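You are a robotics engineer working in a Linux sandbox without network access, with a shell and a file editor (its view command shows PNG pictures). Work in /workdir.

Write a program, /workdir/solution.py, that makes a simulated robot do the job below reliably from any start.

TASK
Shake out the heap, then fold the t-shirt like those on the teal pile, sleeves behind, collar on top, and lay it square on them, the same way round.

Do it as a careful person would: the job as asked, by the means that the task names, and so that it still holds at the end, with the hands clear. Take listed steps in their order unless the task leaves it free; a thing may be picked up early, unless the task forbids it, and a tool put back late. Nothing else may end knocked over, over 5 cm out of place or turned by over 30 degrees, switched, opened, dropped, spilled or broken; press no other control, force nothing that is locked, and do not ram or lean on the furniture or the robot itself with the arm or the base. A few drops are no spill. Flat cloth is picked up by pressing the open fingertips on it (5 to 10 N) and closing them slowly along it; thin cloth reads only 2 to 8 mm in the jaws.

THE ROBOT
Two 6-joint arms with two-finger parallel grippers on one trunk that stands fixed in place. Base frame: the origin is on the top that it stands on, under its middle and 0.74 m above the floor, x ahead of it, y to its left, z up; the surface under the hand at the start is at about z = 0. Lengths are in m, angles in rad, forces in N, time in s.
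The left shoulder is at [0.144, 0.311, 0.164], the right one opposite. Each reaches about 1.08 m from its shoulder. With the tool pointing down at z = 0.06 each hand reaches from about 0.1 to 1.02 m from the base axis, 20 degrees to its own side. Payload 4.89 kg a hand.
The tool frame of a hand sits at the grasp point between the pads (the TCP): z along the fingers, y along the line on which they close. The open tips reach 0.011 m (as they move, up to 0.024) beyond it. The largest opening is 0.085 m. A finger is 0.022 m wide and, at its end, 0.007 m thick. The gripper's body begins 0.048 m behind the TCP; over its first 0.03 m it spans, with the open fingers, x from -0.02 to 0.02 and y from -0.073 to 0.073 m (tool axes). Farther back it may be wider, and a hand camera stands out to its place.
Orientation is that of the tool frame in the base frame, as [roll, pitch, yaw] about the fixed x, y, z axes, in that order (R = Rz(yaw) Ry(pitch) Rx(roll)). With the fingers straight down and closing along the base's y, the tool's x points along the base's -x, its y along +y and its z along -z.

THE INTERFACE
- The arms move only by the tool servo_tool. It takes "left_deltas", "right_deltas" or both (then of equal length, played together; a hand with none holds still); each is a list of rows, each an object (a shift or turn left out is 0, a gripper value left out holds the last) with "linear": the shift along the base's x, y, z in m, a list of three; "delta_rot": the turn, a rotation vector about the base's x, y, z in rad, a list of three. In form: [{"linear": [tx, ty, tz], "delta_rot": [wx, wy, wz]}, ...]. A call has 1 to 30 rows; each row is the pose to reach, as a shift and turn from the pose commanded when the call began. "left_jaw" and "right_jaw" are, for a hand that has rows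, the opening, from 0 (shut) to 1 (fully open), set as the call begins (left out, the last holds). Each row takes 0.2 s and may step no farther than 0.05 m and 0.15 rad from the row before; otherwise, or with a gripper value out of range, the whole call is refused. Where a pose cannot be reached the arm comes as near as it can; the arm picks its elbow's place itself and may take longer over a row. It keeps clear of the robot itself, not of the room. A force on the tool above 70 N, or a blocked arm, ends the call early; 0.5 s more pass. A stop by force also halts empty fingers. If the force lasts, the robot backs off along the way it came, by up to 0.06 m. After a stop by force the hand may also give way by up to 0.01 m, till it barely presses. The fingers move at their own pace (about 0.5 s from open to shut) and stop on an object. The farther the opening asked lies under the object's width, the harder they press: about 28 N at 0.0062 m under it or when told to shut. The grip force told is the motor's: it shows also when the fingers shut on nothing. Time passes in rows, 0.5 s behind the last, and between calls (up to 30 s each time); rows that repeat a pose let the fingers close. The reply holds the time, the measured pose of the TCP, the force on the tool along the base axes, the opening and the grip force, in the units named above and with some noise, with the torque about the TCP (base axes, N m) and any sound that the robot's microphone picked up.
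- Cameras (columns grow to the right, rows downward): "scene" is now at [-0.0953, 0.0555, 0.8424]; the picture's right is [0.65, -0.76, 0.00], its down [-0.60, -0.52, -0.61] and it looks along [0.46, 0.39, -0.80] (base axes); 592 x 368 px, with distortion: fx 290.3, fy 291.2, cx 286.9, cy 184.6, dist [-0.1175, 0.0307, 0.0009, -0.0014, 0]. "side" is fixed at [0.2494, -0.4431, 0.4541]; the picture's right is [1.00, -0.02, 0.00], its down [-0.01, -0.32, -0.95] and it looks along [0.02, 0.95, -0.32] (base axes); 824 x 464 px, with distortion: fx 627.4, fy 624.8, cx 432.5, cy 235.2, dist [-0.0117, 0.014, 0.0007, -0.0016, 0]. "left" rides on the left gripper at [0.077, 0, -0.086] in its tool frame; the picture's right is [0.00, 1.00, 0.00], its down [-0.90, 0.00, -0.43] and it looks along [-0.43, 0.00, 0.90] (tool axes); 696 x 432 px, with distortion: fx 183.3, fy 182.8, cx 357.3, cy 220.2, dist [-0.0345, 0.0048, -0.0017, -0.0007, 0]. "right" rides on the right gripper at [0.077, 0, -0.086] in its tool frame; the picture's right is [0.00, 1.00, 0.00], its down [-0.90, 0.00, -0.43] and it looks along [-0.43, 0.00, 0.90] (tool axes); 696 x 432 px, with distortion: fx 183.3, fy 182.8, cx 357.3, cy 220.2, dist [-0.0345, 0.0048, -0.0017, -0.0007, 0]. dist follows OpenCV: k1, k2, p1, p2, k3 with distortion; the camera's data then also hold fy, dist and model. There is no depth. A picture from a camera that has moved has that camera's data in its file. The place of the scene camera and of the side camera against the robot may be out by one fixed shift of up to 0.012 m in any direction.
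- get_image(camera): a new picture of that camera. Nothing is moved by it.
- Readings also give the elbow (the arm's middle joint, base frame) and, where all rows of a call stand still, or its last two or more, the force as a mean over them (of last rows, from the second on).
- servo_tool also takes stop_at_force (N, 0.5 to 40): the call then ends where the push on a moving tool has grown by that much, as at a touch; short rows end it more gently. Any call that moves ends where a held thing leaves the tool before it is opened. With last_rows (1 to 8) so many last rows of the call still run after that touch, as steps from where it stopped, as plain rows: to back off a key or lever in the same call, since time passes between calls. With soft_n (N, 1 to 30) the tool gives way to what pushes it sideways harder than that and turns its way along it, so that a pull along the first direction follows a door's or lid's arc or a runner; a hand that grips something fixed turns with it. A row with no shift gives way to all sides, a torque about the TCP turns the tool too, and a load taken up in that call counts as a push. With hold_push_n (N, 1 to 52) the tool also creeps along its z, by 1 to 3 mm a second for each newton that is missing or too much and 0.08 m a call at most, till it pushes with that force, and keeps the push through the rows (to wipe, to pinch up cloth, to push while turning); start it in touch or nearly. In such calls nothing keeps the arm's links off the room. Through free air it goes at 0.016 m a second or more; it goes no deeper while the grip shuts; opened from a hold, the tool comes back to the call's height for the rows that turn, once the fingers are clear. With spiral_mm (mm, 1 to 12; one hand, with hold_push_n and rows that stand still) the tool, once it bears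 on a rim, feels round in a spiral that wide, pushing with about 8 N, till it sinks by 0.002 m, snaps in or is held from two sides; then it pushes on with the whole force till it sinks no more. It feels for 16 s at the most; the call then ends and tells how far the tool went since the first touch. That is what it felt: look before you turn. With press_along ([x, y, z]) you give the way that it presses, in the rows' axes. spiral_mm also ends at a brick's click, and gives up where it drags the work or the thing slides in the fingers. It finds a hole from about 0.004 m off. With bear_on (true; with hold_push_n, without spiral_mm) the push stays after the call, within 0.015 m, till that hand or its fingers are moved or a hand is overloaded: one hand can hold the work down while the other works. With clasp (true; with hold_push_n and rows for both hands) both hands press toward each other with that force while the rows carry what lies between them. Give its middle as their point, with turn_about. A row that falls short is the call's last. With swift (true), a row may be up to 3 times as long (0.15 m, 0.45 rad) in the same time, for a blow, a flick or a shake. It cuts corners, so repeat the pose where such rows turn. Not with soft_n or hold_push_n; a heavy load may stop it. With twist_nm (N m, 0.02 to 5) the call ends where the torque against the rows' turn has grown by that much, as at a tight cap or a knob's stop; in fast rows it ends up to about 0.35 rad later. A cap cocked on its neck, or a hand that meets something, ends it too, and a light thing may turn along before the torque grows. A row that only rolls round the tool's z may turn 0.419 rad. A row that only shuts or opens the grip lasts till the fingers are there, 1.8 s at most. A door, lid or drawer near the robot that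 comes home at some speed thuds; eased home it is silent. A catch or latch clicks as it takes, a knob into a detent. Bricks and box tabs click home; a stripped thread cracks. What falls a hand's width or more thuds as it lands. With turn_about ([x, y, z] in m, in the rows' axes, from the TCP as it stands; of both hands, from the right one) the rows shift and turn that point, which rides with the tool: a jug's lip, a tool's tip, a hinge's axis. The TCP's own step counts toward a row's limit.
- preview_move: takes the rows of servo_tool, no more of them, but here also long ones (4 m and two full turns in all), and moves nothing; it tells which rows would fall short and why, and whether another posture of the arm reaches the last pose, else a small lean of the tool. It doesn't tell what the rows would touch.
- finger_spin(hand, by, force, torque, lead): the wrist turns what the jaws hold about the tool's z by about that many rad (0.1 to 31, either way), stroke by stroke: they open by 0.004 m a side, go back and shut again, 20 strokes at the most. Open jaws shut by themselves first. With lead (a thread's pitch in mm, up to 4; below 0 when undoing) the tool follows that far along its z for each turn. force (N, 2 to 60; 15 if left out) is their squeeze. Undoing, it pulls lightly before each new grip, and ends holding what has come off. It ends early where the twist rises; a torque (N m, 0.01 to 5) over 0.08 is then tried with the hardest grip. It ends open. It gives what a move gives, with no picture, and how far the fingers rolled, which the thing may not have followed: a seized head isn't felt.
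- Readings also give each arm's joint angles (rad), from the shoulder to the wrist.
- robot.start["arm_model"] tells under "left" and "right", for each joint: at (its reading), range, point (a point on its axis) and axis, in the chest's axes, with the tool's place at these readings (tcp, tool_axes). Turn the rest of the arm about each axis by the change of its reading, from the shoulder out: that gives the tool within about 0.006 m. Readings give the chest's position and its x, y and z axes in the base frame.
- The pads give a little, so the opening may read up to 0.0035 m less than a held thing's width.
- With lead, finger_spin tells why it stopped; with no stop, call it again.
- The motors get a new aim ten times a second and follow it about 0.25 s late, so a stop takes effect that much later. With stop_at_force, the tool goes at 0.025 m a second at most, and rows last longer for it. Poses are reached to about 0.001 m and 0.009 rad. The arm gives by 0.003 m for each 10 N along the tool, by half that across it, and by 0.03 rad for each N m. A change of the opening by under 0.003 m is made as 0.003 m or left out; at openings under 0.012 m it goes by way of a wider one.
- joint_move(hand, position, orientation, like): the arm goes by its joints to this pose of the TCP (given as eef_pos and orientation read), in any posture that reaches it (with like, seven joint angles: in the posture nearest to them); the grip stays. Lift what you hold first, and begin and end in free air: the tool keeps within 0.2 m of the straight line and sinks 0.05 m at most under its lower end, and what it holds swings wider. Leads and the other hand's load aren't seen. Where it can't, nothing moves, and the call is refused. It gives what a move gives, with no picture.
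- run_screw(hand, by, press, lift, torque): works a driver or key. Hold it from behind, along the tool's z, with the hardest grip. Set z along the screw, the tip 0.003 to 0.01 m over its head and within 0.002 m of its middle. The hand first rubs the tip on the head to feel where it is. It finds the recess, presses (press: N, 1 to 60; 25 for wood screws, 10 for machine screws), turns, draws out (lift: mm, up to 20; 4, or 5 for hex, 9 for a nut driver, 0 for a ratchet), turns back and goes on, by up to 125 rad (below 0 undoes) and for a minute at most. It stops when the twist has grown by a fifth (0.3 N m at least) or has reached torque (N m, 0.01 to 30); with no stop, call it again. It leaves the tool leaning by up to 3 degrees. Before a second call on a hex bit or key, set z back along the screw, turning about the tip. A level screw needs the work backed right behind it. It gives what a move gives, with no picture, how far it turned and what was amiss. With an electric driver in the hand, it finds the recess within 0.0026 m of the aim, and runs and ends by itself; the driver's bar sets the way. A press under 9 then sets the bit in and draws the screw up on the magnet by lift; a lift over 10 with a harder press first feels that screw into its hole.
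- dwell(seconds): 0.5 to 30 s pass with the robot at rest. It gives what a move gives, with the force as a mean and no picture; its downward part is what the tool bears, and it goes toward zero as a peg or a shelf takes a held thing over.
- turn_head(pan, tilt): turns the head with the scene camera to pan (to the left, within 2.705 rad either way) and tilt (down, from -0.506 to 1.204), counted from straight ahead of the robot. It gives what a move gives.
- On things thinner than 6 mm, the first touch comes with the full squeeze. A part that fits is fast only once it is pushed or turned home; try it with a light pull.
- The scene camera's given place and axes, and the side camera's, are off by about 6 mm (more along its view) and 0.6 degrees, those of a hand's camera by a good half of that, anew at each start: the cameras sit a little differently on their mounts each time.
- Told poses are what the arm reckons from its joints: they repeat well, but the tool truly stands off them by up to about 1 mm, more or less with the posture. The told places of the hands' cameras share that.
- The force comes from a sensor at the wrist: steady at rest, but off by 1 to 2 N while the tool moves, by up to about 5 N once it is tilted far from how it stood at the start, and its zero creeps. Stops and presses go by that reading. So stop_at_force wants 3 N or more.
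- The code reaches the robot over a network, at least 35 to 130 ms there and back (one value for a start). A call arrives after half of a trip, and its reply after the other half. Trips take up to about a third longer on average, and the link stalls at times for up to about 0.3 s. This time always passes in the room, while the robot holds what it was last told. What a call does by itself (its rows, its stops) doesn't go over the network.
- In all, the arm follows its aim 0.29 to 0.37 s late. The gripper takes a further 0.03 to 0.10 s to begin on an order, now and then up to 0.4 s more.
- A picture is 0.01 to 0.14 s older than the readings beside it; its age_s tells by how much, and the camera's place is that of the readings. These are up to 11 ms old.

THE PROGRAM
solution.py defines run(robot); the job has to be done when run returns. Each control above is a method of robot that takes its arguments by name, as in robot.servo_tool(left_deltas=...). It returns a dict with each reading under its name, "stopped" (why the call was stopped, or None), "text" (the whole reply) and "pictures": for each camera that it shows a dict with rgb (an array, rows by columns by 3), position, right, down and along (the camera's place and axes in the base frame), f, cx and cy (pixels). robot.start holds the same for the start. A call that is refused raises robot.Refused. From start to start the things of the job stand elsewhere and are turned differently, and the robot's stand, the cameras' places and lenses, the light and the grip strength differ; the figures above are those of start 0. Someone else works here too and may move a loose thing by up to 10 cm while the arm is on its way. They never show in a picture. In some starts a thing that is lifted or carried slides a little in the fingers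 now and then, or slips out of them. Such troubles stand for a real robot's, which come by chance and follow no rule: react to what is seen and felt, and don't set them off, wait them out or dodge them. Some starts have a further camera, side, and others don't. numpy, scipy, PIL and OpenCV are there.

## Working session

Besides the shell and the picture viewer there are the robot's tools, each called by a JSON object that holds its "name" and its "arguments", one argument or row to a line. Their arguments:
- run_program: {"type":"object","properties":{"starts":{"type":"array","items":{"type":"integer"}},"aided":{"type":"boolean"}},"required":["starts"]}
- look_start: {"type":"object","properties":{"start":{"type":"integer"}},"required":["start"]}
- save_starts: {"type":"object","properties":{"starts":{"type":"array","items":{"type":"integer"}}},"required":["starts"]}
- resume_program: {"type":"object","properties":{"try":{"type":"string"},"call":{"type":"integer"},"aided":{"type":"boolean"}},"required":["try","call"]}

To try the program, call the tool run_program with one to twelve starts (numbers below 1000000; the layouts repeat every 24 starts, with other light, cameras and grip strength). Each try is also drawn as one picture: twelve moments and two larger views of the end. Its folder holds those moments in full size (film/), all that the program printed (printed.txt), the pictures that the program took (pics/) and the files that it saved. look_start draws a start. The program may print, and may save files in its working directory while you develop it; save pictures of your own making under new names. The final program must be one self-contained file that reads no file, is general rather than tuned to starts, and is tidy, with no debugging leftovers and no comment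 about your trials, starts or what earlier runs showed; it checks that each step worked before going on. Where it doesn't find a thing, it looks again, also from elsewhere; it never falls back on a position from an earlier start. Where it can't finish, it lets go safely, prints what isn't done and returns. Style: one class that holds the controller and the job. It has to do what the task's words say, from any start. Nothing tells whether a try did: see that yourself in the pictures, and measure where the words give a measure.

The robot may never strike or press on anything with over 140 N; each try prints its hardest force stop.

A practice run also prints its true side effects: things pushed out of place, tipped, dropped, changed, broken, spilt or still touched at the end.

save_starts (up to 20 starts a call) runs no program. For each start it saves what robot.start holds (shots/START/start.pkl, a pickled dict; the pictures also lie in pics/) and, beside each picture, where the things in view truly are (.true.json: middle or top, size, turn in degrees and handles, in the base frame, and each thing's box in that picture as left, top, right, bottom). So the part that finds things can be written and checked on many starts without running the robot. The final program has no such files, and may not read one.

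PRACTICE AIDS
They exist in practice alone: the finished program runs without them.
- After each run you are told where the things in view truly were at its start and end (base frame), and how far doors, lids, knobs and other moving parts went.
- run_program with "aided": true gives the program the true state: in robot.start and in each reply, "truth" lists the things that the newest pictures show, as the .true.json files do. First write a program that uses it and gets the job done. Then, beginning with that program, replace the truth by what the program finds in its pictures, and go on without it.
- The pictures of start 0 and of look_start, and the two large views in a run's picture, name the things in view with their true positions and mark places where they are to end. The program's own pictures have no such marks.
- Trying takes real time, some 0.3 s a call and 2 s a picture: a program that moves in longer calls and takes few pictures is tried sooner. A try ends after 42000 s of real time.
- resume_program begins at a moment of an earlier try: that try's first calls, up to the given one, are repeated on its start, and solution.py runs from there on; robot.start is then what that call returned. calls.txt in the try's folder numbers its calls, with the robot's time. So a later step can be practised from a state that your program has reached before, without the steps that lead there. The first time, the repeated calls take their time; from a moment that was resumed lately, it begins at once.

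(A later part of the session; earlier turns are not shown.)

```bash
cd /workdir && cat src/c_move.py src/d_plan.py
```

```text
    # ---------------------------------------------------------------- moving

    def call(self, name, **arguments):
        reply = getattr(self.robot, name)(**arguments)
        if "left_eef_pos" in reply:
            self.state = reply
        return reply

    def fill(self, paths, step, turn):
        """Rows from where the hands are through their waypoints, in step with each other."""
        paths = {hand: np.vstack([self.pose(hand), path]) for hand, path in paths.items()}
        moves = np.diff(list(paths.values()), axis=1)
        counts = np.maximum(np.linalg.norm(moves[..., :3], axis=-1) / step, np.linalg.norm(moves[..., 3:], axis=-1) / turn)
        counts = np.maximum(np.ceil(counts.max(0)), 1).astype(int)
        return {hand: np.vstack([np.linspace(a, b, n + 1)[1:] for a, b, n in zip(path, path[1:], counts)])
                for hand, path in paths.items()}

    def play(self, paths, jaws=None, step=0.046, turn=0.14, **options):
        """Moves the hands through their waypoints together and checks that they arrived."""
        rows = self.fill(paths, step, turn)
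        count = max(map(len, rows.values()))
        for part in np.array_split(np.arange(count), -(-count // 30)):
            arguments = {hand + "_jaw": jaw for hand, jaw in (jaws or {}).items()}
            for hand in rows:
                (tcp, rot), (tcps, rots) = self.frame(self.pose(hand)), self.frame(rows[hand][part])
                turns = Rotation.from_matrix(rots @ rot.T).as_rotvec()
                arguments[hand + "_deltas"] = [{"linear": shift.tolist(), "delta_rot": w.tolist()}
                                               for shift, w in zip(tcps - tcp, turns)]
            stopped = self.call("servo_tool", **arguments, **options)["stopped"]
            if stopped:
                raise RuntimeError("a move was stopped: " + stopped)
            for hand in rows:
                error = self.pose(hand) - rows[hand][part[-1]]
                if np.linalg.norm(error[:3]) > 0.015 or np.linalg.norm(error[3:]) > 0.1:
                    raise RuntimeError(f"the {hand} hand fell short of its goal")

    @staticmethod
    def duration(a, b):
        return np.maximum(np.linalg.norm((b - a)[..., :3], axis=-1) / 0.45, np.linalg.norm((b - a)[..., 3:], axis=-1) / 1.5)

    def way_round(self, goals, seed):
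        """Waypoints that take both hands to their goals, bettered in turn at random, and the room that they lack."""
        random = np.random.default_rng(seed)
        share = np.arange(31) / 30
        spare = np.minimum(0.15 * np.minimum(share, 1 - share) - 0.008, 0.012)

        def rate(hand, vias):
            way = np.concatenate([vias[:, :1]] + [np.linspace(vias[:, k], vias[:, k + 1], 11, axis=1)[:, 1:] for k in range(3)], 1)
            slack, spheres = self.slack(hand, way)
            return slack + 0.003 - min(0, *slack[0, [0, -1]]), spheres

        def lack():
            room = self.apart(rated["left"][1], rated["right"][1]) - spare
            return -min(room.min() - min(0, *room[[0, -1]]), rated["left"][0].min(), rated["right"][0].min())

        best = {hand: np.linspace(self.pose(hand), goals[hand], 4) for hand in HANDS}
        rated = {hand: [x[0] for x in rate(hand, best[hand][None])] for hand in HANDS}
        for attempt, hand in enumerate(HANDS * 12):
            if lack() <= 0:
                break
            vias = best[hand] + np.zeros((120, 1, 1))
            vias[1::3, 1:3] = best[hand][np.sort(random.integers(0, 4, (40, 2)))]
            vias[2::6, 1:3, 0] = HOME[hand][0] - 0.1
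            spread = np.linspace(0, 1.4 - 0.04 * attempt, 120)[:, None, None] * [0.1, 0.15, 0.1, 0.2, 0.25, 0.25]
            vias[:, 1:3] += spread * (0.7 * random.normal(size=(120, 1, 6)) + 0.6 * random.normal(size=(120, 2, 6)))
            vias[1:, 1:3, 2] = np.maximum(vias[1:, 1:3, 2], 0.135)
            slack, spheres = rate(hand, vias)
            cost = (self.strain(slack) + self.strain(self.apart(spheres, rated[OTHER[hand]][1]) - spare)).sum(1)
            k = (cost + 3 * self.duration(vias[:, :-1], vias[:, 1:]).sum(1)).argmin()
            best[hand], rated[hand] = vias[k], (slack[k], spheres[k])
        return {hand: via[1:] for hand, via in best.items()}, lack()

    def travel(self, goals, jaws=None):
        """Takes the empty hands to their goals; if no way is clear or they are held up, by way of their home poses."""
        for attempt, aim in enumerate((goals, goals, HOME, goals, HOME, goals)):
            way, lack = self.way_round(aim, attempt)
            if lack < 0.012 + 0.002 * attempt:
                with suppress(RuntimeError):
                    self.play(way, jaws, step=0.09, turn=0.28, swift=True)
                    if aim is goals:
                        return
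        raise RuntimeError("the hands found no way to their goals")

    def tool_at(self, hand, joints):
        """The TCP's position and orientation at joint angles."""
        model = self.robot.start["arm_model"][hand]
        tcp, rot = np.array(model["tcp"]), Rotation.from_matrix(np.transpose(model["tool_axes"]))
        for k in reversed(range(len(joints))):
            turn = Rotation.from_rotvec((joints[k] - model["at"][k]) * np.array(model["axis"][k]))
            tcp, rot = model["point"][k] + turn.apply(tcp - model["point"][k]), turn * rot
        return {"position": (tcp + self.state["chest position"]).tolist(), "orientation": rot.as_euler("xyz").tolist()}

    def face_forward(self, hand):
        """Turns an arm round, standing upright, if it reaches backward over its shoulder."""
        now = self.state[hand + "_joint angles"][0]
        if abs(self.wrap(now - self.arm(hand, self.pose(hand))[0]["q1"])) > 0.5:
            for base, shoulder, elbow in [(share * now, -0.2, 0.45) for share in (1, 0.5, 0)] + [(0, -0.3, 1.5)]:
                joints = [base, shoulder, 0.0, elbow, shoulder + elbow, np.pi / 2, 0.0]
                if self.call("joint_move", hand=hand, like=joints, **self.tool_at(hand, joints))["stopped"]:
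                    raise RuntimeError(f"the {hand} arm could not be turned round")

    def ring(self, radii, count):
        """The origin and points on circles round it."""
        return np.vstack([[0, 0]] + [r * self.unit(np.arange(count) * 2 * np.pi / count) for r in radii])

    def lens(self, hand):
        """A hand's camera in the axes of its tool."""
        picture, start = self.robot.start["pictures"][hand], self.robot.start
        rot = Rotation.from_euler("xyz", start[hand + "_orientation"]).as_matrix()
        axes = {key: np.asarray(picture[key]) @ rot for key in ("right", "down", "along")}
        return dict(picture, position=(np.asarray(picture["position"]) - start[hand + "_eef_pos"]) @ rot, **axes)

    def look(self, centre, points, height, central=0.3, hands=HANDS, shun=()):
        """Brings a hand camera over a place, with the points in plain sight and its yaw far from those to shun; gives the hand."""
        points = np.c_[points, np.zeros(len(points))]
        best = (np.inf, None, None)
        for hand in hands:
            lens, other = self.lens(hand), OTHER[hand]
            views = np.array([[*(centre + shift), z, yaw, *lean] for shift in self.ring((0.06, 0.13), 6)
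                              for z in (height, height + 0.08) for yaw in np.arange(-4, 4.1, 0.5)
                              for lean in self.ring((0.35,), 6)])
            eyes = views[:, :3].copy()
            rots = self.frame(views)[1]
            views[:, :3] += rots @ ([0, 0, TIP] - lens["position"])
            slack, spheres = self.slack(hand, views)
            inside = self.project(lens, (points - self.frame(views)[0][:, None]) @ rots)[2]
            cost = (self.strain(slack) + 30 * (~inside).mean(1) + 0.25 * self.duration(self.pose(hand), views)
                    + central * (((eyes[:, :2] - centre) / 0.06) ** 2).sum(1) + 3 * (eyes[:, 2] - height)
                    + sum(1.5 * np.cos(views[:, 3] - yaw) for yaw in shun))
            keep = np.argsort(cost)[:700]
            cost[keep] += 30 * self.hidden(eyes[keep], points, *self.screens(hand, views[keep], True)).mean(1)
            keep = keep[np.argsort(cost[keep])[:15]]
            now = self.pose(other)
            rests = np.array([now] + [[x, SIDE[other] * y, z, yaw, 0, 0] for x in (0.2, 0.35, 0.5)
                                      for y in (0.0, 0.2, 0.35, 0.5, 0.65, 0.8) for z in (0.17, 0.4)
                                      for yaw in (now[3], np.clip(now[3], -1.5, 1.5))])
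            rest_slack, rest_spheres = self.slack(other, rests)
            screens, radii = self.screens(other, rests, False)
            total = (cost[keep, None] + self.strain(rest_slack) + 0.25 * self.duration(now, rests)
                     + self.strain(self.apart(spheres[keep, None], rest_spheres[None]) - 0.02)
                     + 30 * self.hidden(eyes[keep, None], points, screens[None], radii).mean(-1))
            i, j = np.unravel_index(total.argmin(), total.shape)
            if total[i, j] < best[0]:
                best = (total[i, j], hand, {hand: views[keep[i]], other: rests[j]})
        self.travel(best[2], {best[1]: 1.0})
        return best[1]

    def holding(self, hand):
        return 0.001 < self.state[hand + "_grip_width"] < 0.025

    def pinch(self, poses, inward):
        """Presses the open fingertips on the cloth and shuts them by steps; a miss is tried farther in."""
        for _ in range(3):
            down = {hand: [pose + [0, 0, 0.02, 0, 0, 0], pose] for hand, pose in poses.items()}
            self.play(self.ease(down) if len(down) == 2 else down)
            for jaw in (0.5, 0.33, 0.17):
                self.call("servo_tool", hold_push_n=7.0, press_along=[0, 0, -1],
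                          **{hand + "_deltas": [{}] for hand in poses}, **{hand + "_jaw": jaw for hand in poses})
            self.call("servo_tool", **{hand + "_deltas": [{}] for hand in poses}, **{hand + "_jaw": 0.0 for hand in poses})
            poses = {hand: pose + np.r_[0.006 * inward[hand], 0, 0, 0, 0]
                     for hand, pose in poses.items() if not self.holding(hand)}
            if not poses:
                return
            self.play({hand: [pose + [0, 0, 0.04, 0, 0, 0]] * 3 for hand, pose in poses.items()}, dict.fromkeys(poses, 0.7))
        raise RuntimeError("the fingers did not catch the cloth")

    def carry(self, first, last):
        """Plays a stretch of the planned paths with cloth in the hands."""
        self.play(self.ease({hand: path[first:last] for hand, path in self.paths.items()}))
        if not all(map(self.holding, HANDS)):
            raise RuntimeError("the cloth slipped out of the fingers")

    def draw_taut(self, slack):
        """Moves the hands apart by steps, from that waypoint toward the next, until the cloth pulls."""
        left, right = self.paths["left"], self.paths["right"]
        line, span = self.unit(self.angle(left[slack] - right[slack])), np.linalg.norm((left - right)[slack:slack + 2, :2], axis=1)

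        def tension():
            return np.subtract(self.state["right_ft_force"], self.state["left_ft_force"])[:2] @ line / 2
        zero = tension()
        for share in np.arange(0.02, span[1] + 0.045 - span[0], 0.02) / (span[1] - span[0]):
            shares = np.r_[share, share, [min(share, 1)] * 4]
            poses = {hand: path[slack] + shares * (path[slack + 1] - path[slack]) for hand, path in self.paths.items()}
            self.play({hand: [pose] for hand, pose in poses.items()})
            if tension() - zero > 1.5:
                break
        for hand, path in self.paths.items():
            path[slack + 1:, :2] += poses[hand][:2] - path[slack + 1, :2]

    def release(self, jaw=0.3):
        """Opens the fingers and leaves by the last two waypoints."""
        paths, self.paths = self.paths, None
        rest = {hand: paths[hand][[-3, -3, -2, -1]] + self.pose(hand) - paths[hand][-3] for hand in HANDS}
        self.play(self.ease(rest), dict.fromkeys(HANDS, jaw))

    def brush(self, spot, shift):
        """Rests open fingertips lightly on a spot of the pile, if a hand reaches it, and draws them along; in the pile's axes."""
        axes = self.axes(self.pile["heading"])
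        poses = np.array([[*(self.pile["centre"] + spot @ axes), self.pile["top"] + 0.02, yaw, *(pitch * axes[0])]
                          for yaw in self.pile["heading"] + np.pi * np.arange(-2, 3) for pitch in np.linspace(-0.45, 0.45, 7)])
        shift, options = np.r_[shift @ axes, 0, 0, 0, 0], []
        for hand in HANDS:
            slack, spheres = self.slack(hand, np.linspace(poses + 1.5 * HOVER, poses + shift - HOVER / 4, 4))
            slack = np.minimum(slack, self.apart(spheres, self.arm(OTHER[hand], HOME[OTHER[hand]])[1])).min(0)
            cost = 2 * self.strain(slack - 0.005) + np.linalg.norm(poses[:, 4:], axis=1) + 0.1 * self.duration(self.pose(hand), poses)
            options.append((cost.min(), hand, cost.argmin()))
        cost, hand, k = min(options)
        if cost < 3:
            self.travel({hand: poses[k] + 1.5 * HOVER, OTHER[hand]: HOME[OTHER[hand]]}, {hand: 1.0})
            with suppress(RuntimeError):
                self.play({hand: [poses[k]]})
                self.call("servo_tool", stop_at_force=3.0, **{hand + "_deltas": [{"linear": [0, 0, -0.004 * n]} for n in range(1, 8)]})
                self.play({hand: self.pose(hand) + [0, 0, 0.002, 0, 0, 0] + np.outer((0, 0.5, 1), shift)})
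            self.play({hand: [self.pose(hand) + HOVER]})

    def let_go(self):
        """Takes what the hands still hold to the nearer end of their paths, opens them and lifts them."""
        paths, self.paths = self.paths, None
        with suppress(RuntimeError, self.robot.Refused):
            if paths and any(self.holding(hand) for hand in HANDS):
                here = sum(np.linalg.norm((path - self.pose(hand))[1:-2, :3], axis=1) for hand, path in paths.items()).argmin() + 1
                rest = np.s_[here:0:-1] if 2 * here < len(paths["left"]) - 1 else np.s_[here:-2]
                self.play(self.ease({hand: path[rest] + [0, 0, 0.015, 0, 0, 0] for hand, path in paths.items()}))
        with suppress(RuntimeError, self.robot.Refused):
            self.play({hand: [self.pose(hand)] * 3 + [self.pose(hand) + HOVER] for hand in HANDS}, dict.fromkeys(HANDS, 0.5))

    # ---------------------------------------------------------------- planning two-handed strokes

    def stroke(self, hand, tips, grips, turn=0.0, toward=0.0, tilt=0.0, roll=0.06, slide=None):
        """The ways in which a hand can pinch at the first of the tips and let go at the last.

        A grip is (heading from the pinch to the cloth's edge, cost): the fingers close along it, the
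        outer one lower by roll. On the way the hand turns by turn, and should lean by tilt toward
        a heading that turns with it. A way begins above the pinch and ends drawn back, or slid
        along, and lifted."""
        turn, tilt = (np.broadcast_to(x, len(tips)) for x in (turn, tilt))
< truncated lines 238-267 >
....sum(-1)
        change = square * np.reshape(stiffness, (-1, 1, 1)) + 30 * np.maximum(square - 0.3, 0)
        return {"poses": poses, "spheres": spheres.astype("f4"), "cost": cost + self.strain(slack), "change": change}

    def ease(self, paths):
        """Fills paths in by short steps, leaning the hands a little more where that keeps them clear."""
        strokes = {}
        for hand, rows in self.fill(paths, 0.045, 0.1).items():
            leans = self.ring((0.05, 0.11, 0.19, 0.3), 8)
            offsets = np.zeros((1, len(rows), 1, 1)) + leans
            cost = np.r_[100, [2] * (len(rows) - 2), 100][:, None] * (offsets ** 2).sum(-1)
            strokes[hand] = self.choices(hand, rows[:, None] + np.pad(offsets, [(0, 0)] * 3 + [(4, 0)]), offsets, cost, 60)
        return self.solve(strokes)[1]

    @staticmethod
    def cheapest(stroke):
        """What each way of a stroke costs at least, leaving the other arm out of account."""
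        total = stroke["cost"][:, 0]
        for k in range(1, stroke["cost"].shape[1]):
            total = (total[:, None] + stroke["change"][:, k - 1]).min(-1) + stroke["cost"][:, k]
        return total.min(-1)

    def solve(self, strokes):
        """The best pair of paths for the strokes of both hands, and its cost."""
        left, right = strokes["left"], strokes["right"]
        bounds, best = self.cheapest(left)[:, None] + self.cheapest(right), (np.inf, None)
        for i, j in zip(*np.unravel_index(np.argsort(bounds, None)[:5], bounds.shape)):
            if bounds[i, j] > best[0] - 0.2 or (best[1] and bounds[i, j] > 40):
                break
            cost = (left["cost"][i, :, :, None] + right["cost"][j, :, None]
                    + self.strain(self.apart(left["spheres"][i, :, :, None], right["spheres"][j, :, None])))
            for k in range(1, len(cost)):
                moved = (cost[k - 1] + left["change"][i, k - 1, :, :, None]).min(1)
                cost[k] += (moved[:, None] + right["change"][j, k - 1]).min(2)
            if cost[-1].min() < best[0]:
                run = [np.unravel_index(cost[-1].argmin(), cost[-1].shape)]
                for k in range(len(cost) - 2, -1, -1):
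                    total = cost[k] + left["change"][i, k, run[0][0], :, None] + right["change"][j, k, run[0][1]]
                    run.insert(0, np.unravel_index(total.argmin(), total.shape))
                points, run = np.arange(len(cost)), np.array(run)
                best = (cost[-1].min(), {"left": left["poses"][i, points, run[:, 0]], "right": right["poses"][j, points, run[:, 1]]})
        return best

    def either_way(self, points, plan):
        """The better plan of the two ways in which the hands can share two points."""
        line = (points[0] - points[1]) / np.linalg.norm(points[0] - points[1])
        shares = [share for share, sign in (((0, 1), 1), ((1, 0), -1)) if sign * line[1] > -0.55]
        return min((plan(dict(zip(HANDS, share))) for share in shares), key=lambda found: found[0])

    def route(self, points, body, lift, end, heading, half, lay):
        """Lifts two points toward the body of the cloth, carries them and lays them at an end.

        Gives for each point its tips and its side of the heading, and the turn, and the cost
        of the hanging cloth coming near the robot."""
        line = points[0] - points[1]
        side = np.sign(line @ self.unit(heading[0] + np.pi / 2))
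        turn = self.wrap(heading[1] - self.angle(side * line) + np.pi / 2)
        up = np.array([[*(points.mean(0) + s * body), z, 0, np.linalg.norm(line) / 2] for s, z in lift])
        down = np.array([[*(end + s * self.unit(heading[1])), z, turn, 0] for s, z in lay])
        down[:, 4] = half
        count = int(np.ceil(np.linalg.norm((down[0] - up[-1]) / [0.14, 0.14, 0.14, 0.5, 0.1])))
        way = np.vstack([up, np.linspace(up[-1], down[0], max(count, 2) + 1)[1:-1], down])
        across = way[:, 4:] * self.unit(self.angle(line) + way[:, 3])
        tips = [np.c_[way[:, :2] + sign * across, way[:, 2]] for sign in (1, -1)]
        curtain = way[None, :, :2] + np.linspace(-1.2, 1.2, 7)[:, None, None] * across
        near = np.min([np.linalg.norm(curtain - at, axis=-1) - r for at, r in FOOTINGS], (0, 1))
        return tips, way[:, 3], 20 * np.maximum(0.03 - near, 0).sum()

    def plan_shake(self, corners, level, hang, place):
        """Takes two corners, spreads them and lays the shirt at a place (middle, heading of its free end).

        The first corner comes to lie on the right of that heading."""
        points, (span, drop), heading = np.array([point for point, _ in corners]), hang, place[1] + np.pi
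        spans = np.repeat([min(np.linalg.norm(points[0] - points[1]), span - 0.01, 0.31), span], (1, 5))
        lift = np.c_[[0, 0, 0], level + np.array([0.002, 0.15, drop - 0.04])]
        lay = [(-drop, drop + 0.06)] * 2 + [(-drop, drop - 0.05), (-0.22, 0.17), (-0.11, 0.105), (0, 0.04)]
        tips, turn, cost = self.route(points, np.zeros(2), lift, place[0] + 0.44 * drop * self.unit(heading),
                                      (self.angle(points[0] - points[1]) - np.pi / 2, heading), spans / 2, lay)
        total, paths = self.either_way(points, lambda share: self.solve({
            hand: self.stroke(hand, tips[k], [(corners[k][1] + a, 0.15 * abs(a)) for a in (-0.8, 0, 0.8, 1.57)], turn)
            for hand, k in share.items()}))
        return total + cost + 0.5 * turn[-1] ** 2, paths

    def plan_hem(self, points, outward, place):
        """Takes the hem's corners and lays the shirt on its other face at a place (middle, heading of its hem)."""
        centre, heading = place
        tips, turn, cost = self.route(points, -self.unit(outward), LIFT_BY_HEM, centre + 0.17 * self.unit(heading),
                                      (outward + np.pi, heading), np.linalg.norm(points[0] - points[1]) / 2 + 0.002, LAY_BY_HEM)
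        grips, slide = [(outward + a, 6 * abs(a)) for a in (-0.7, 0, 0.7)], np.r_[0.07 * self.unit(heading), -0.008]
        total, paths = self.either_way(points, lambda share: self.solve({
            hand: self.stroke(hand, tips[k], grips, turn, slide=slide) for hand, k in share.items()}))
        return total + cost + 0.5 * turn[-1] ** 2, paths

    def plan_side(self, points, middle, heading, sign, line):
        """Folds a side over the back by its sleeve and its hem, along a line that far from the middle at each."""
        normal = heading + sign * np.pi / 2
        out = self.unit(normal)
        beyond = np.maximum((points - middle) @ out - line, 0.01)
        sweep = np.linspace(0, np.pi, 9)
        grips = [[(normal + a, 1.2 * abs(a)) for a in (-0.6, 0, 0.6)], [(normal, 0), (normal - sign * 0.6, 1.2), (normal + sign * 0.5, 3)]]

        def plan(share):
            strokes = {}
            for hand, k in share.items():
                inward = beyond[k] - (beyond[k] - BEND[k] * sweep / np.pi) * np.cos(sweep)
                tips = np.c_[points[k] - inward[:, None] * out, 0.003 + 0.75 * beyond[k] * np.sin(sweep) + 0.012 * sweep / np.pi]
                tips[0, 2] = TOUCH
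                strokes[hand] = self.stroke(hand, tips, grips[k], 0.0, normal, -0.6 * sweep / np.pi)
            return self.solve(strokes)
        return self.either_way(points, plan)

    def plan_halve(self, points, heading, travel):
        """Takes the strip by its hem and turns that over, toward a heading, onto the shoulders."""
        sweep = np.linspace(0, np.pi, 9)
        way = np.c_[travel / 2 * (1 - np.cos(sweep))[:, None] * self.unit(heading),
                    TOUCH + 0.38 * travel * np.sin(sweep) + 0.032 * sweep / np.pi]
        grips = [(heading + np.pi + a, 6 * abs(a)) for a in (-0.5, 0, 0.5)]
        return self.either_way(points, lambda share: self.solve({
            hand: self.stroke(hand, np.r_[points[k], 0] + way, grips, 0.0, heading, 0.5 * sweep / np.pi) for hand, k in share.items()}))

    def plan_stack(self, points, heading, swerves=(0,)):
        """Takes the packet at two points of its fold and lays it on the pile the other way up, its collar landing first.

        The packet swerves toward the hand that leans more toward the collar; the lay is turned against that."""
        pile, plans = self.pile, []
        ahead, left = self.axes(pile["heading"])
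        end = pile["centre"] - (pile["size"][0] / 2 - 0.051) * ahead
        for swerve in swerves:
            tips, turn, cost = self.route(points, self.unit(heading), LIFT_BY_FOLD, end, (heading, pile["heading"] + np.pi - swerve),
                                          np.linalg.norm(points[0] - points[1]) / 2, np.add(LAY_BY_FOLD, [0, pile["top"]]))
            total, paths = self.either_way(points, lambda share: self.solve({
                hand: self.stroke(hand, tips[k], [(heading + np.pi, 0)], turn, roll=0.15) for hand, k in share.items()}))
            across = paths["left"][-3] - paths["right"][-3]
            remaining = SWERVE * np.sign(across[:2] @ left) * across[4:] @ ahead + SKEW - swerve
            plans.append((total + cost + 0.1 * turn[-1] ** 2 + 3000 * remaining ** 2 * (len(swerves) > 1), paths))
        return min(plans, key=lambda plan: plan[0])

    # ---------------------------------------------------------------- choosing places on the table

    @staticmethod
    def rim(corners):
        """Points along a line through corners and along its mirror image."""
        half = np.linspace(corners[:-1], corners[1:], 3, endpoint=False).reshape(-1, 2)
        return np.vstack([half, corners[-1:], half * [1, -1], np.multiply(corners[-1:], [1, -1])])

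    def crowding(self, points, margin):
        """How far points (..., n, 2) are from having a free margin of table round them."""
        free = np.min([np.linalg.norm(points - at, axis=-1) - r for at, r in FOOTINGS]
                      + [self.to_box(points, self.pile), self.on_table(points)], 0)
        return np.maximum(margin - free, 0)

    def awkward(self, pairs):
        """A rough cost for the two hands to be at pairs of points (..., n, 2, 2)."""
        reach = np.linalg.norm(pairs[..., None, :] - SHOULDER[:2] * [[1, 1], [1, -1]], axis=-1)
        cost = (np.maximum(0.33 - reach, 0) / 0.1) ** 2 + (np.maximum(reach - 0.8, 0) / 0.12) ** 2
        line = pairs[..., 0, :] - pairs[..., 1, :]
        slant = line[..., 1] / np.linalg.norm(line, axis=-1)
        straight = cost[..., 0, 0] + cost[..., 1, 1] + 6 * np.maximum(-slant, 0)
        return np.minimum(straight, cost[..., 0, 1] + cost[..., 1, 0] + 6 * np.maximum(slant, 0)).sum(-1)

    def best_place(self, rough, exact, good):
        """The best of all places (x, y, heading): sifted by a rough cost, decided by the exact one.

        The search goes on while a place with a good exact cost could still win; a poor winner is nudged about."""
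        places = np.stack(np.meshgrid(np.arange(0.1, 0.8, 0.02), np.arange(-0.7, 0.7, 0.02),
                                      np.arange(-np.pi, np.pi, np.pi / 24)), -1).reshape(-1, 3)
        places = places[self.crowding(places[:, :2], 0.1) == 0]
        costs = np.concatenate([rough(part[:, None, :2], part[:, 2]) for part in np.array_split(places, 20)])

        def rate(place):
            cost = exact(place[:2], place[2])
            return cost + rough(place[None, None, :2], place[2:])[0], cost, tuple(place)
        found = []
        while len(found) < 6 or (len(found) < 24 and costs.min() + good < min(found)[0]):
            place = places[costs.argmin()]
            found.append(rate(place))
            offset = np.c_[places[:, :2] - place[:2], 0.2 * self.wrap(places[:, 2] - place[2])]
            costs[np.linalg.norm(offset, axis=1) < (0.055 if found[-1][1] < 2.5 * good else 0.08)] += 100
        for best in sorted(found)[:2]:
            for nudge in np.vstack([k * np.diag([0.02, 0.02, 0.09]) for k in (1, -1, 0.5, -0.5)]):
                while min(found)[1] > 1.5 * good and (trial := rate(best[2] + nudge)) < best:
                    found.append(best := trial)
        *centre, heading = min(found)[2]
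        return np.array(centre), heading

    def folding_place(self):
        """Where to lay the shirt out so that it lies clear and every fold is within reach."""
        both = np.array([[1, 1], [1, -1]])
        body = self.rim([(0.235, 0), (0.235, 0.08), (0.21, 0.16), (0.03, 0.16), (-0.16, 0.16), (-0.22, 0.05), (-0.22, 0)])
        sleeves = self.rim([(-0.04, 0.22), (-0.11, 0.26), (-0.16, 0.16)])
        hem, cuff, shoulder = (np.array(point) * both for point in ((0.205, 0.155), (-0.11, 0.255), (-0.185, 0.055)))
        pairs = np.array([hem, hem * [-1.4, 1], [cuff[0], hem[0]], [cuff[1], hem[1]], shoulder, shoulder * [-1.25, 1]])

        def rough(centres, headings):
            axes = self.axes(headings)
            return (200 * self.crowding(centres + body @ axes, 0.035).max(-1) + 100 * self.crowding(centres + sleeves @ axes, 0.035).max(-1)
                    + 0.5 * self.awkward(centres[:, None] + pairs @ axes[:, None]) + 0.3 * self.wrap(headings - self.pile["heading"]) ** 2)

        def exact(centre, heading):
            hems, cuffs, shoulders = (centre + points @ self.axes(heading) for points in (hem, cuff, shoulder))
            parts = [self.plan_hem(hems - 0.33 * self.unit(heading), heading + np.pi, (centre, heading)),
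                     *(self.plan_side(np.array([cuffs[k], hems[k]]), centre, heading, 1 - 2 * k, 0.1) for k in (0, 1)),
                     self.plan_halve(shoulders + 0.4 * self.unit(heading), heading + np.pi, 0.375),
                     self.plan_stack(shoulders + 0.173 * self.unit(heading), heading + np.pi)]
            return sum(cost for cost, _ in parts)
        return self.best_place(rough, exact, 7)

    def staging_place(self, plan, length, natural):
        """Where a plan should lay a shirt of that length for its hem to be taken next; it needs no turn for the natural heading."""
        both, longer = np.array([[1, 1], [1, -1]]), np.array([length / BY_CUFFS[1], 1])
        body = self.rim([(0.17, 0), (0.17, 0.16), (0, 0.16)]) * longer
        top = self.rim([(-0.06, 0.2), (-0.14, 0.22), (-0.14, 0)]) * longer
        pairs = np.array([(0.14, 0.14), (-0.15, 0.21), (0.19, 0.21)])[:, None] * both * longer

        def rough(centres, headings):
            axes = self.axes(headings)
            return (300 * self.crowding(centres + body @ axes, 0.04).max(-1) + 40 * self.crowding(centres + top @ axes, 0.02).max(-1)
                    + 0.5 * self.awkward(centres[:, None] + pairs @ axes[:, None]) + 8 * ((centres[:, 0] - self.place[0]) ** 2).sum(-1)
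                    + 1.5 * self.wrap(headings + np.pi - self.place[1]) ** 2 + 4 * np.maximum(abs(self.wrap(headings - natural)) - 1.3, 0) ** 2)

        def exact(centre, heading):
            return plan((centre, heading))[0] + self.plan_hem(centre + pairs[0] @ self.axes(heading), heading, self.place)[0]
        return self.best_place(rough, exact, 4)
```

```bash
cd /workdir && cat src/e_job.py src/z_dev.py src/zz_var.py
```

```text
    # ---------------------------------------------------------------- the job

    def look_round(self):
        """Pictures of the whole table from the head, with the arms out of the way."""
        self.travel(HOME)
        pictures = []
        for pan in np.array([0.9, 0, -0.9]) * np.copysign(1, self.state["head pan, tilt"][0]):
            self.call("turn_head", pan=float(pan), tilt=1.1)
            pictures.append(self.picture("scene"))
        self.call("turn_head", pan=0.0, tilt=1.05)
        return pictures

    def survey(self):
        """Finds the table, the pile and the heap, and chooses where to fold."""
        for hand in HANDS:
            self.face_forward(hand)
        pictures = self.look_round()
        self.table = self.find_table(pictures)
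        things = self.find_things(pictures + [self.picture(hand) for hand in HANDS])
        if len(things) < 2:
            raise RuntimeError("the heap and the pile were not both found")
        self.calibrate(things[0])
        self.shirt, self.place = (things[1], self.pile["heading"] + np.pi), self.folding_place()

    def find_pile(self, centre):
        """Measures the pile from above, unless its print shows that it has not moved; gives the hand that saw it."""
        for height in (0.36, 0.46, 0.54):
            hand = self.look(centre, centre + self.ring((0.08, 0.42 * height), 16), height)
            picture, top = self.picture(hand), self.pile["top"] if self.pile else 0.04
            pile = self.pile if self.pile and self.shows_print(picture, top, 0.005) else self.measure_pile(picture, centre, top)
            if pile:
                self.pile = pile
                return hand
        raise RuntimeError("the pile could not be made out")

    def calibrate(self, centre):
        """Looks at the pile from several sides with both hands, to learn its height and how the cameras sit."""
        for _ in range(2):
            first = self.find_pile(centre)
            centre, views = self.pile["centre"], [(first, self.pile["picture"])]
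            for hand, count in ((first, 2), (OTHER[first], 3)):
                yaws = [self.pose(hand)[3]] if hand == first else []
                for shift in self.ring((0.1,), count)[1:]:
                    self.look(centre + shift, centre + self.ring((0.06, 0.12), 8), 0.36, 0.15, [hand], yaws)
                    yaws.append(self.pose(hand)[3])
                    views.append((hand, self.picture(hand)))
            fit = self.fit_mounts(views)
            if fit:
                self.mounts, top = fit
                self.pile = self.measure_pile(self.remount(views[0][1], self.mounts[first]), centre, top) or self.pile
                return

    def see_shirt(self, size, height, z=0.004):
        """Looks down on the shirt, expected within a box of that size; again where a part is out of sight."""
        spots = np.array([(a, b) for a in np.linspace(-0.5, 0.5, 5) for b in np.linspace(-0.5, 0.5, 5) if abs(a * b) < 0.2])
        centre, pictures = self.shirt[0], []
        spots = spots * size @ self.axes(self.shirt[1])
        for attempt in range(3):
            pictures.append(self.picture(self.look(centre, centre + spots, height + 0.03 * attempt, 0.15)))
            shape = self.outline(pictures, centre, z)
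            if not shape:
                things = [thing for thing in self.find_things(self.look_round()) if self.to_box(thing, self.pile) > 0]
                centre = things[0] if things else self.pile["centre"]
            elif len(shape["cut"]) > 20 and attempt < 2:
                centre = shape["points"].mean(0)
                spots = (shape["cut"][::len(shape["cut"]) // 6, None] + self.ring((0.035,), 4)).reshape(-1, 2) - centre
            else:
                return shape
        raise RuntimeError("the shirt was not found")

    def take(self, plan, shape):
        """Pinches the cloth as a plan begins; gives the head's picture from just before."""
        cost, paths = plan
        if cost > 80:
            raise RuntimeError("the cloth lies out of the hands' reach")
        middle = shape["points"].mean(0)
        self.travel({hand: path[0] for hand, path in paths.items()}, dict.fromkeys(HANDS, 0.7))
        self.paths, before = paths, self.picture("scene")
        self.pinch({hand: path[1] for hand, path in paths.items()},
                   {hand: self.unit(self.angle(middle - path[1, :2])) for hand, path in paths.items()})
        return before

    def shake_out(self, shape, corners, hang, level=0.0):
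        """Takes the shirt by two corners, shakes it open and lays it down with its free end trailing."""
        corners = sorted(corners, key=lambda corner: corner[0] @ self.unit(self.shirt[1] + np.pi / 2))
        plan = partial(self.plan_shake, corners, level, hang)
        place = self.staging_place(plan, hang[1], self.angle(corners[0][0] - corners[1][0]) + np.pi / 2)
        self.take(plan(place), shape)
        self.carry(2, -7)
        self.shirt = place
        self.draw_taut(-8)
        jerk = np.r_[-0.04 * self.unit(place[1]), -0.06, 0, 0, 0]
        self.play({hand: [path[-7] + k * jerk for k in (1, 1, 0, 0) * 3 + (0, 0)] for hand, path in self.paths.items()},
                  step=0.1, swift=True)
        self.carry(-6, -2)
        self.release()

    def turn_over(self, shape, outward):
        """Takes the shirt by its hem and lays it flat on its other face: at the folding place, if that is its front."""
        for _ in range(2):
            points = np.array([point for point, _ in self.find_corners(shape, outward)])
            outward = self.angle(points[0] - points[1]) - np.pi / 2
        plan, place = partial(self.plan_hem, points, outward), self.place
        if shape["print"] < 0.0012 or plan(place)[0] > 30:
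            place = self.staging_place(plan, BY_CORNERS[1], outward + np.pi)
        self.take(plan(place), shape)
        self.carry(2, -2)
        self.shirt = place
        self.release()

    def lies_ready(self, shape, heading):
        """Whether the shirt lies on its front at the folding place, its trunk flat and both sleeves out."""
        astray = np.linalg.norm(shape["points"].mean(0) - self.place[0]) + 0.3 * abs(self.wrap(heading - self.place[1]))
        if astray > 0.2 or shape["print"] > 0.0007:
            return False
        middle, heading, length = self.centre_line(shape, heading)
        amiss, sleeve = self.flatness(shape, middle - length / 2 * self.unit(heading), heading)
        return amiss < 0.003 and sleeve > 0.18

    def spread_out(self):
        """Shakes and turns the shirt until it lies ready to be folded; gives its outline."""
        shakes = turns = 0
        for attempt in range(14):
            shape = self.see_shirt(*(((0.5, 0.54), 0.49) if attempt else ((0.32, 0.32), 0.42)))
            heading, likeness = self.find_hem(shape, self.shirt[1])
            spread = likeness > 0.88 and len(shape["points"]) * CELL ** 2 > 0.09 and np.ptp(shape["points"] @ self.unit(heading)) > 0.375
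            if spread and self.lies_ready(shape, heading):
                self.shirt = self.centre_line(shape, heading)[:2]
                return shape
            turns = turns + 1 if turns < 4 and (spread or likeness > 0.945) else 0
            shakes += not turns
            if turns:
                self.turn_over(shape, heading)
            elif spread:
                self.shake_out(shape, self.find_corners(shape, heading, np.pi / 2 + 0.25), BY_CUFFS)
            elif shakes % 2:
                self.shake_out(shape, self.find_cuffs(shape), BY_CUFFS)
            else:
                self.shake_out(shape, self.find_corners(shape, self.shirt[1]), BY_CORNERS)
                self.shirt = self.shirt[0], self.shirt[1] + np.pi
        raise RuntimeError("the shirt could not be laid flat")

    def fold_side(self, sign):
        """Folds a side with its sleeve over the back: the first from the spread shirt, the second in line with the first."""
        shape = self.spread_out() if sign > 0 else self.see_shirt((0.48, 0.5), 0.47)
        (middle, heading), widths = self.shirt, self.pile["size"][1] - NARROWER
        points = np.array([self.outermost(shape, heading + sign * (np.pi / 2 + 0.25), 0.017),
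                           self.outermost(shape, heading + sign * np.pi / 4)])
        edge = widths / 2 - 0.002
        if sign < 0:
            self.expect(shape, heading, (0.39, 0.26), (0.47, 0.385), "the first side is not folded in")
            edge = self.fold_edge(shape, middle, heading, (points - middle) @ self.unit(heading))
        before = self.take(self.plan_side(points, middle, heading, sign, DRAG + widths - edge), shape)
        drift, out = self.drift(before, self.picture("scene"), sign), self.unit(heading + sign * np.pi / 2)
        for path in self.paths.values():
            inward = (path[1, :2] - path[:, :2]) @ out
            more = np.clip(np.polyval(drift, (path[1, :2] - middle) @ self.unit(heading)), -DRAG, DRAG)
            path[:, :2] += np.outer(2 * more * np.minimum(inward / inward[-3], 1), out)
        self.carry(2, -2)
        self.release()

    def expect(self, shape, heading, least, most, trouble):
        """Makes sure that an outline measures as it should along a heading and across it."""
        size = np.ptp(shape["points"] @ self.axes(heading).T, axis=0)
        if (size < least).any() or (size > most).any():
            raise RuntimeError(trouble)

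    def halve(self):
        """Folds the hem over onto the shoulders."""
        shape = self.see_shirt((0.5, 0.26), 0.44, 0.008)
        strip, (length, width) = self.fit_box(shape["points"], self.shirt[1], (0.15, 0.9)), self.pile["size"]
        self.expect(shape, strip["heading"], (0.39, width - 0.035), (0.47, width + 0.035), "the sides are not folded in")
        points, ahead = self.find_end(shape, strip), self.unit(strip["heading"])
        fold = strip["centre"] + (length + 0.031 - strip["size"][0] / 2) * ahead
        self.take(self.plan_halve(points, strip["heading"] + np.pi, 2 * (points[0] - fold) @ ahead), shape)
        self.carry(2, -2)
        self.release()
        self.shirt = fold - length / 2 * ahead, strip["heading"]

    def stack(self):
        """Lays the packet on the pile, collar over collar."""
        self.find_pile(self.pile["centre"])
        shape = self.see_shirt((0.3, 0.26), 0.38, 0.012)
        packet = self.fit_box(shape["points"], self.shirt[1], (0.25, 0.88))
        self.expect(shape, packet["heading"], self.pile["size"] - 0.04, self.pile["size"] + 0.04, "the shirt is not folded to size")
        self.take(self.plan_stack(self.find_end(shape, packet), packet["heading"] + np.pi, np.linspace(-0.05, 0.125, 8)), shape)
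        hang = -1 - len(LAY_BY_FOLD)
        self.carry(2, hang)
        self.call("dwell", seconds=0.5)
        self.shirt = self.pile["centre"], self.pile["heading"] + np.pi
        self.carry(hang, -2)
        self.release(0.35)

    def see_top(self):
        """Looks down on the pile with the shirt on it; gives the picture and their outline."""
        centre = self.pile["centre"]
        picture = self.picture(self.look(centre, centre + self.ring((0.07, 0.13, 0.17), 12), 0.38))
        grid, colours, seen = self.plan_view(picture, centre, 0.3, self.pile["top"] + PACKET / 2)
        blobs = self.blobs(grid, ndimage.binary_opening(self.teal(colours, seen)), 0.02)
        if not blobs:
            raise RuntimeError("the pile could not be made out")
        return picture, self.shape(grid, ndimage.binary_fill_holes(blobs[0]))

    def square_up(self):
        """Smooths the fold down and brushes the collar sideways until it lies over the pile's."""
        self.brush((-0.07, 0), (-0.008, 0))
        for _ in range(3):
            aside = self.aside(*self.see_top())
            if abs(aside) < 0.008:
                return
            self.brush((0.055, aside / 2), (0, -np.copysign(min(abs(aside) + 0.005, 0.024), aside)))

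    def check(self):
        """Makes sure that the shirt keeps to the pile's edges and shows its print where the pile did."""
        picture, shape = self.see_top()
        if self.to_box(shape["points"], self.pile).max() > 0.026:
            raise RuntimeError("the shirt sticks out over the pile")
        if not self.shows_print(picture, self.pile["top"] + PACKET, 0.025):
            raise RuntimeError("the shirt does not lie smooth and square on the pile")

    def take_off(self):
        """Takes the shirt off the pile by its shoulders, if it lies there, and shakes it out."""
        if self.to_box(self.shirt[0], self.pile) < 0:
            picture, shape = self.see_top()
            if not self.outline([picture], self.pile["centre"], 0.004):
                corners = [(point, self.pile["heading"]) for point in self.find_end(shape, self.pile)]
                self.shake_out(shape, corners, BY_SHOULDERS, self.pile["top"] + 0.008)

    def attempt(self, *steps):
        """Takes steps in turn, each a second time if it fails; gives the trouble that remains, if any."""
        for step in steps:
            for last in (False, True):
                try:
                    step()
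                    break
                except (RuntimeError, ValueError, IndexError, self.robot.Refused) as trouble:
                    self.let_go()
                    if last:
                        return trouble
        return None

    def do_job(self):
        trouble = self.attempt(self.survey)
        if not trouble:
            for _ in range(4):
                trouble = self.attempt(self.take_off, partial(self.fold_side, 1), partial(self.fold_side, -1),
                                       self.halve, self.stack, self.square_up, self.check)
                if not trouble:
                    return
        print("The shirt is not neatly folded on the pile:", trouble)


def run(robot):
    ShirtFolder(robot).do_job()


import os, pickle, time, traceback, builtins, copy
np.set_printoptions(precision=3, suppress=True, linewidth=200)
_log = None
def log(*a):
    global _log
    _log = _log or open('log.txt', 'a')
    builtins.print(*a, file=_log, flush=True)
class Enough(Exception): pass
class Spy:
    def __init__(s, r): s.r = r
    def __getattr__(s, k): return getattr(s.r, k)
    def get_image(s, **k):
        r = s.r.get_image(**k)
        if r.get('truth') and k['camera'] in HANDS: log('TRUTH', r['truth'])
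        return r
class Dev(ShirtFolder):
    step = 'start'; count = 0; extra = True; last = None
    def call(self, name, **k):
        t = time.time(); r = super().call(name, **k); L = self.state
        n = max([len(v) for kk, v in k.items() if kk.endswith('deltas')] + [0])
        log('   ', name, n, 't', L['t'], 'real %.0f' % (time.time() - t), *[x for h in HANDS for x in (h[0].upper(), self.pose(h), L[h + '_ft_force'], L[h + '_grip_width'])], r.get('stopped') or '')
        return r
    def save(self, p, name):
        f = '%02d_%s_%s.pkl' % (self.count, self.step, name); p['pile'] = self.pile and {k: v for k, v in self.pile.items() if k != 'picture'}; pickle.dump((p, None), open(f, 'wb')); self.count += 1; return f
    def picture(self, cam):
        p = super().picture(cam); self.last = (p, self.save(p, 'look' if cam != 'scene' else 'scene')); return p
    def snap(self, name, cams):
        for cam in cams:
            if self.extra and cam in self.robot.start['pictures']: self.save(ShirtFolder.picture(self, cam), name + cam[:2])
    def take(self, plan, shape):
        cost, paths = plan
        p, f = self.last; p['marks'] = [(k, path[i, :2]) for path in paths.values() for k, i in ((0, 1), (1, -3))]; pickle.dump((p, None), open(f, 'wb'))
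        log('PLAN', self.step, 'cost %.1f' % cost, 'apart %.3f' % self.apart(*[self.arm(h, paths[h])[1] for h in HANDS]).min() if len(paths) == 2 else '')
        for h, p in paths.items(): log('PLAN  ', h, 'slack %.3f' % self.slack(h, p)[0].min(), p[1], p[-3], 'spin %.0f leans %.2f %.2f' % (np.degrees(p[-3, 3] - p[1, 3]), np.linalg.norm(p[1, 4:]), np.linalg.norm(p[-3, 4:])))
        r = super().take(plan, shape); log('PINCH', self.step, [self.state[h + '_grip_width'] for h in HANDS]); return r
    def drift(self, *a):
        r = super().drift(*a); log('DRIFT', a[2], DRAG + np.polyval(r, [-0.1, 0.2]), self.shirt); return r
    def check(self):
        if FAULT.get('check'): FAULT['check'] -= 1; log('FAIL injected'); raise RuntimeError('injected')
        log('STEP check', self.state['t']); super().check(); log('DONE check')
    def carry(self, first, last):
        f = FAULT.get(self.step)
        if f:
            f[0] -= 1
            if f[0] == 0:
                log('INJECT', f); super().carry(first, f[1])
                self.play({h: [self.pose(h)] * 4 for h in f[2]}, dict.fromkeys(f[2], 0.35)); raise RuntimeError('injected')
        if self.step == 'stack' and last == -2:
            self.snap('hang', ('side', 'scene'))
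        super().carry(first, last)
    def release(self, *a):
        if self.step == 'stack': self.snap('down', ('side', 'scene', 'left', 'right'))
        super().release(*a)
    def fit_mounts(self, views):
        r = super().fit_mounts(views); log('MOUNTS', r and ({k: 1000 * v for k, v in r[0].items()}, r[1]), [self.find_print(p, self.pile['top'])[2] for _, p in views]); return r
    def see_top(self):
        old, self.step = self.step, 'check'; picture, shape = r = super().see_top(); spots, found, scores = self.find_print(picture, self.pile['top'] + PACKET); d = (found - spots) @ self.axes(self.pile['heading']).T
        log('CHECK', self.state['t'], 'over %.3f' % self.to_box(shape['points'], self.pile).max(), 'along', d[:, 0], 'left', d[:, 1], 'scores', scores, 'aside %.3f' % self.aside(picture, shape)); self.snap('end', ('side', 'scene')); self.step = old; return r
    def brush(self, spot, shift):
        old = self.step
        if spot[0] < 0: self.see_top()
        log('BRUSH', spot, shift); self.step = 'brush'; super().brush(spot, shift); self.step = old
    def best_place(self, *a):
        t = time.time(); r = super().best_place(*a); log('PLACE' if self.step == 'survey' else 'STAGE', r[0], '%.2f' % r[1], 'cpu %.0f' % (time.time() - t)); return r
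    def expect(self, shape, heading, *a):
        log('SIZE', self.step, np.ptp(shape['points'] @ self.axes(heading).T, axis=0)); super().expect(shape, heading, *a)
    def centre_line(self, *a):
        r = super().centre_line(*a); log('FLAT', r); return r
    def flatness(self, *a):
        r = super().flatness(*a); log('AMISS', r); return r
    def find_hem(self, shape, *a):
        r = super().find_hem(shape, *a); log('HEM', np.array(r), 'print %.4f cut %.2f area %.3f length %.3f' % (shape['print'], len(shape['cut']) * CELL, len(shape['points']) * CELL ** 2, np.ptp(shape['points'] @ self.unit(r[0])))); return r
    def fit_box(self, *a):
        r = super().fit_box(*a); log('BOX', self.step, r['centre'], '%.3f' % r['heading'], r['size']); return r
def _stage(name):
    f = getattr(ShirtFolder, name)
    def g(self, *a, **k):
        if self.state['t'] > LIMIT.get(name, 1e9): raise Enough(name)
        pickle.dump({k: getattr(self, k) for k in ('table', 'pile', 'mounts', 'place', 'shirt')}, open('state_%03d.st' % self.state['t'], 'wb'))
        old = self.step; self.step = name; log('STEP', name, self.state['t'], a if len(str(a)) < 300 else '')
        try: r = f(self, *a, **k)
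        except RuntimeError as e: log('FAIL', name, self.state['t'], e); raise
        except (ValueError, IndexError, self.robot.Refused) as e: log('FAIL', name, self.state['t'], traceback.format_exc()); raise
        finally: self.step = old
        log('DONE', name, self.state['t'], [self.pile[k] for k in ('centre', 'heading', 'size', 'top')] if name in ('survey', 'stack') else ''); return r
    setattr(Dev, name, g)
for _n in ('survey', 'spread_out', 'shake_out', 'turn_over', 'fold_side', 'halve', 'stack', 'square_up', 'take_off', 'let_go'): _stage(_n)
def run(robot):
    try: variant(int(os.getcwd().split('start')[-1]))
    except ValueError: LIMIT.clear()
    try: Dev(Spy(robot)).do_job()
    except Enough as e: log('ENOUGH', e); print('practice limit at', e)
    except Exception: log(traceback.format_exc()); print(traceback.format_exc())
LIMIT = {'shake_out': 520, 'turn_over': 560}
FAULT = {}
def variant(n):
    L, R = ('left',), ('right',)
    FAULT.update({1104: {'shake_out': [2, -5, L]}, 1107: {'shake_out': [2, -5, L + R]}, 1110: {'shake_out': [1, -7, R]},
                  1112: {'turn_over': [1, 5, L]}, 1113: {'turn_over': [1, -7, R]}, 1114: {'fold_side': [1, 4, L]},
                  1117: {'fold_side': [2, 5, R]}, 1120: {'halve': [1, 5, L]}, 1121: {'stack': [1, 6, L]}, 1125: {'stack': [2, -5, R]},
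                  1122: {'check': 2}, 1127: {'check': 2}}.get(n, {}))
```

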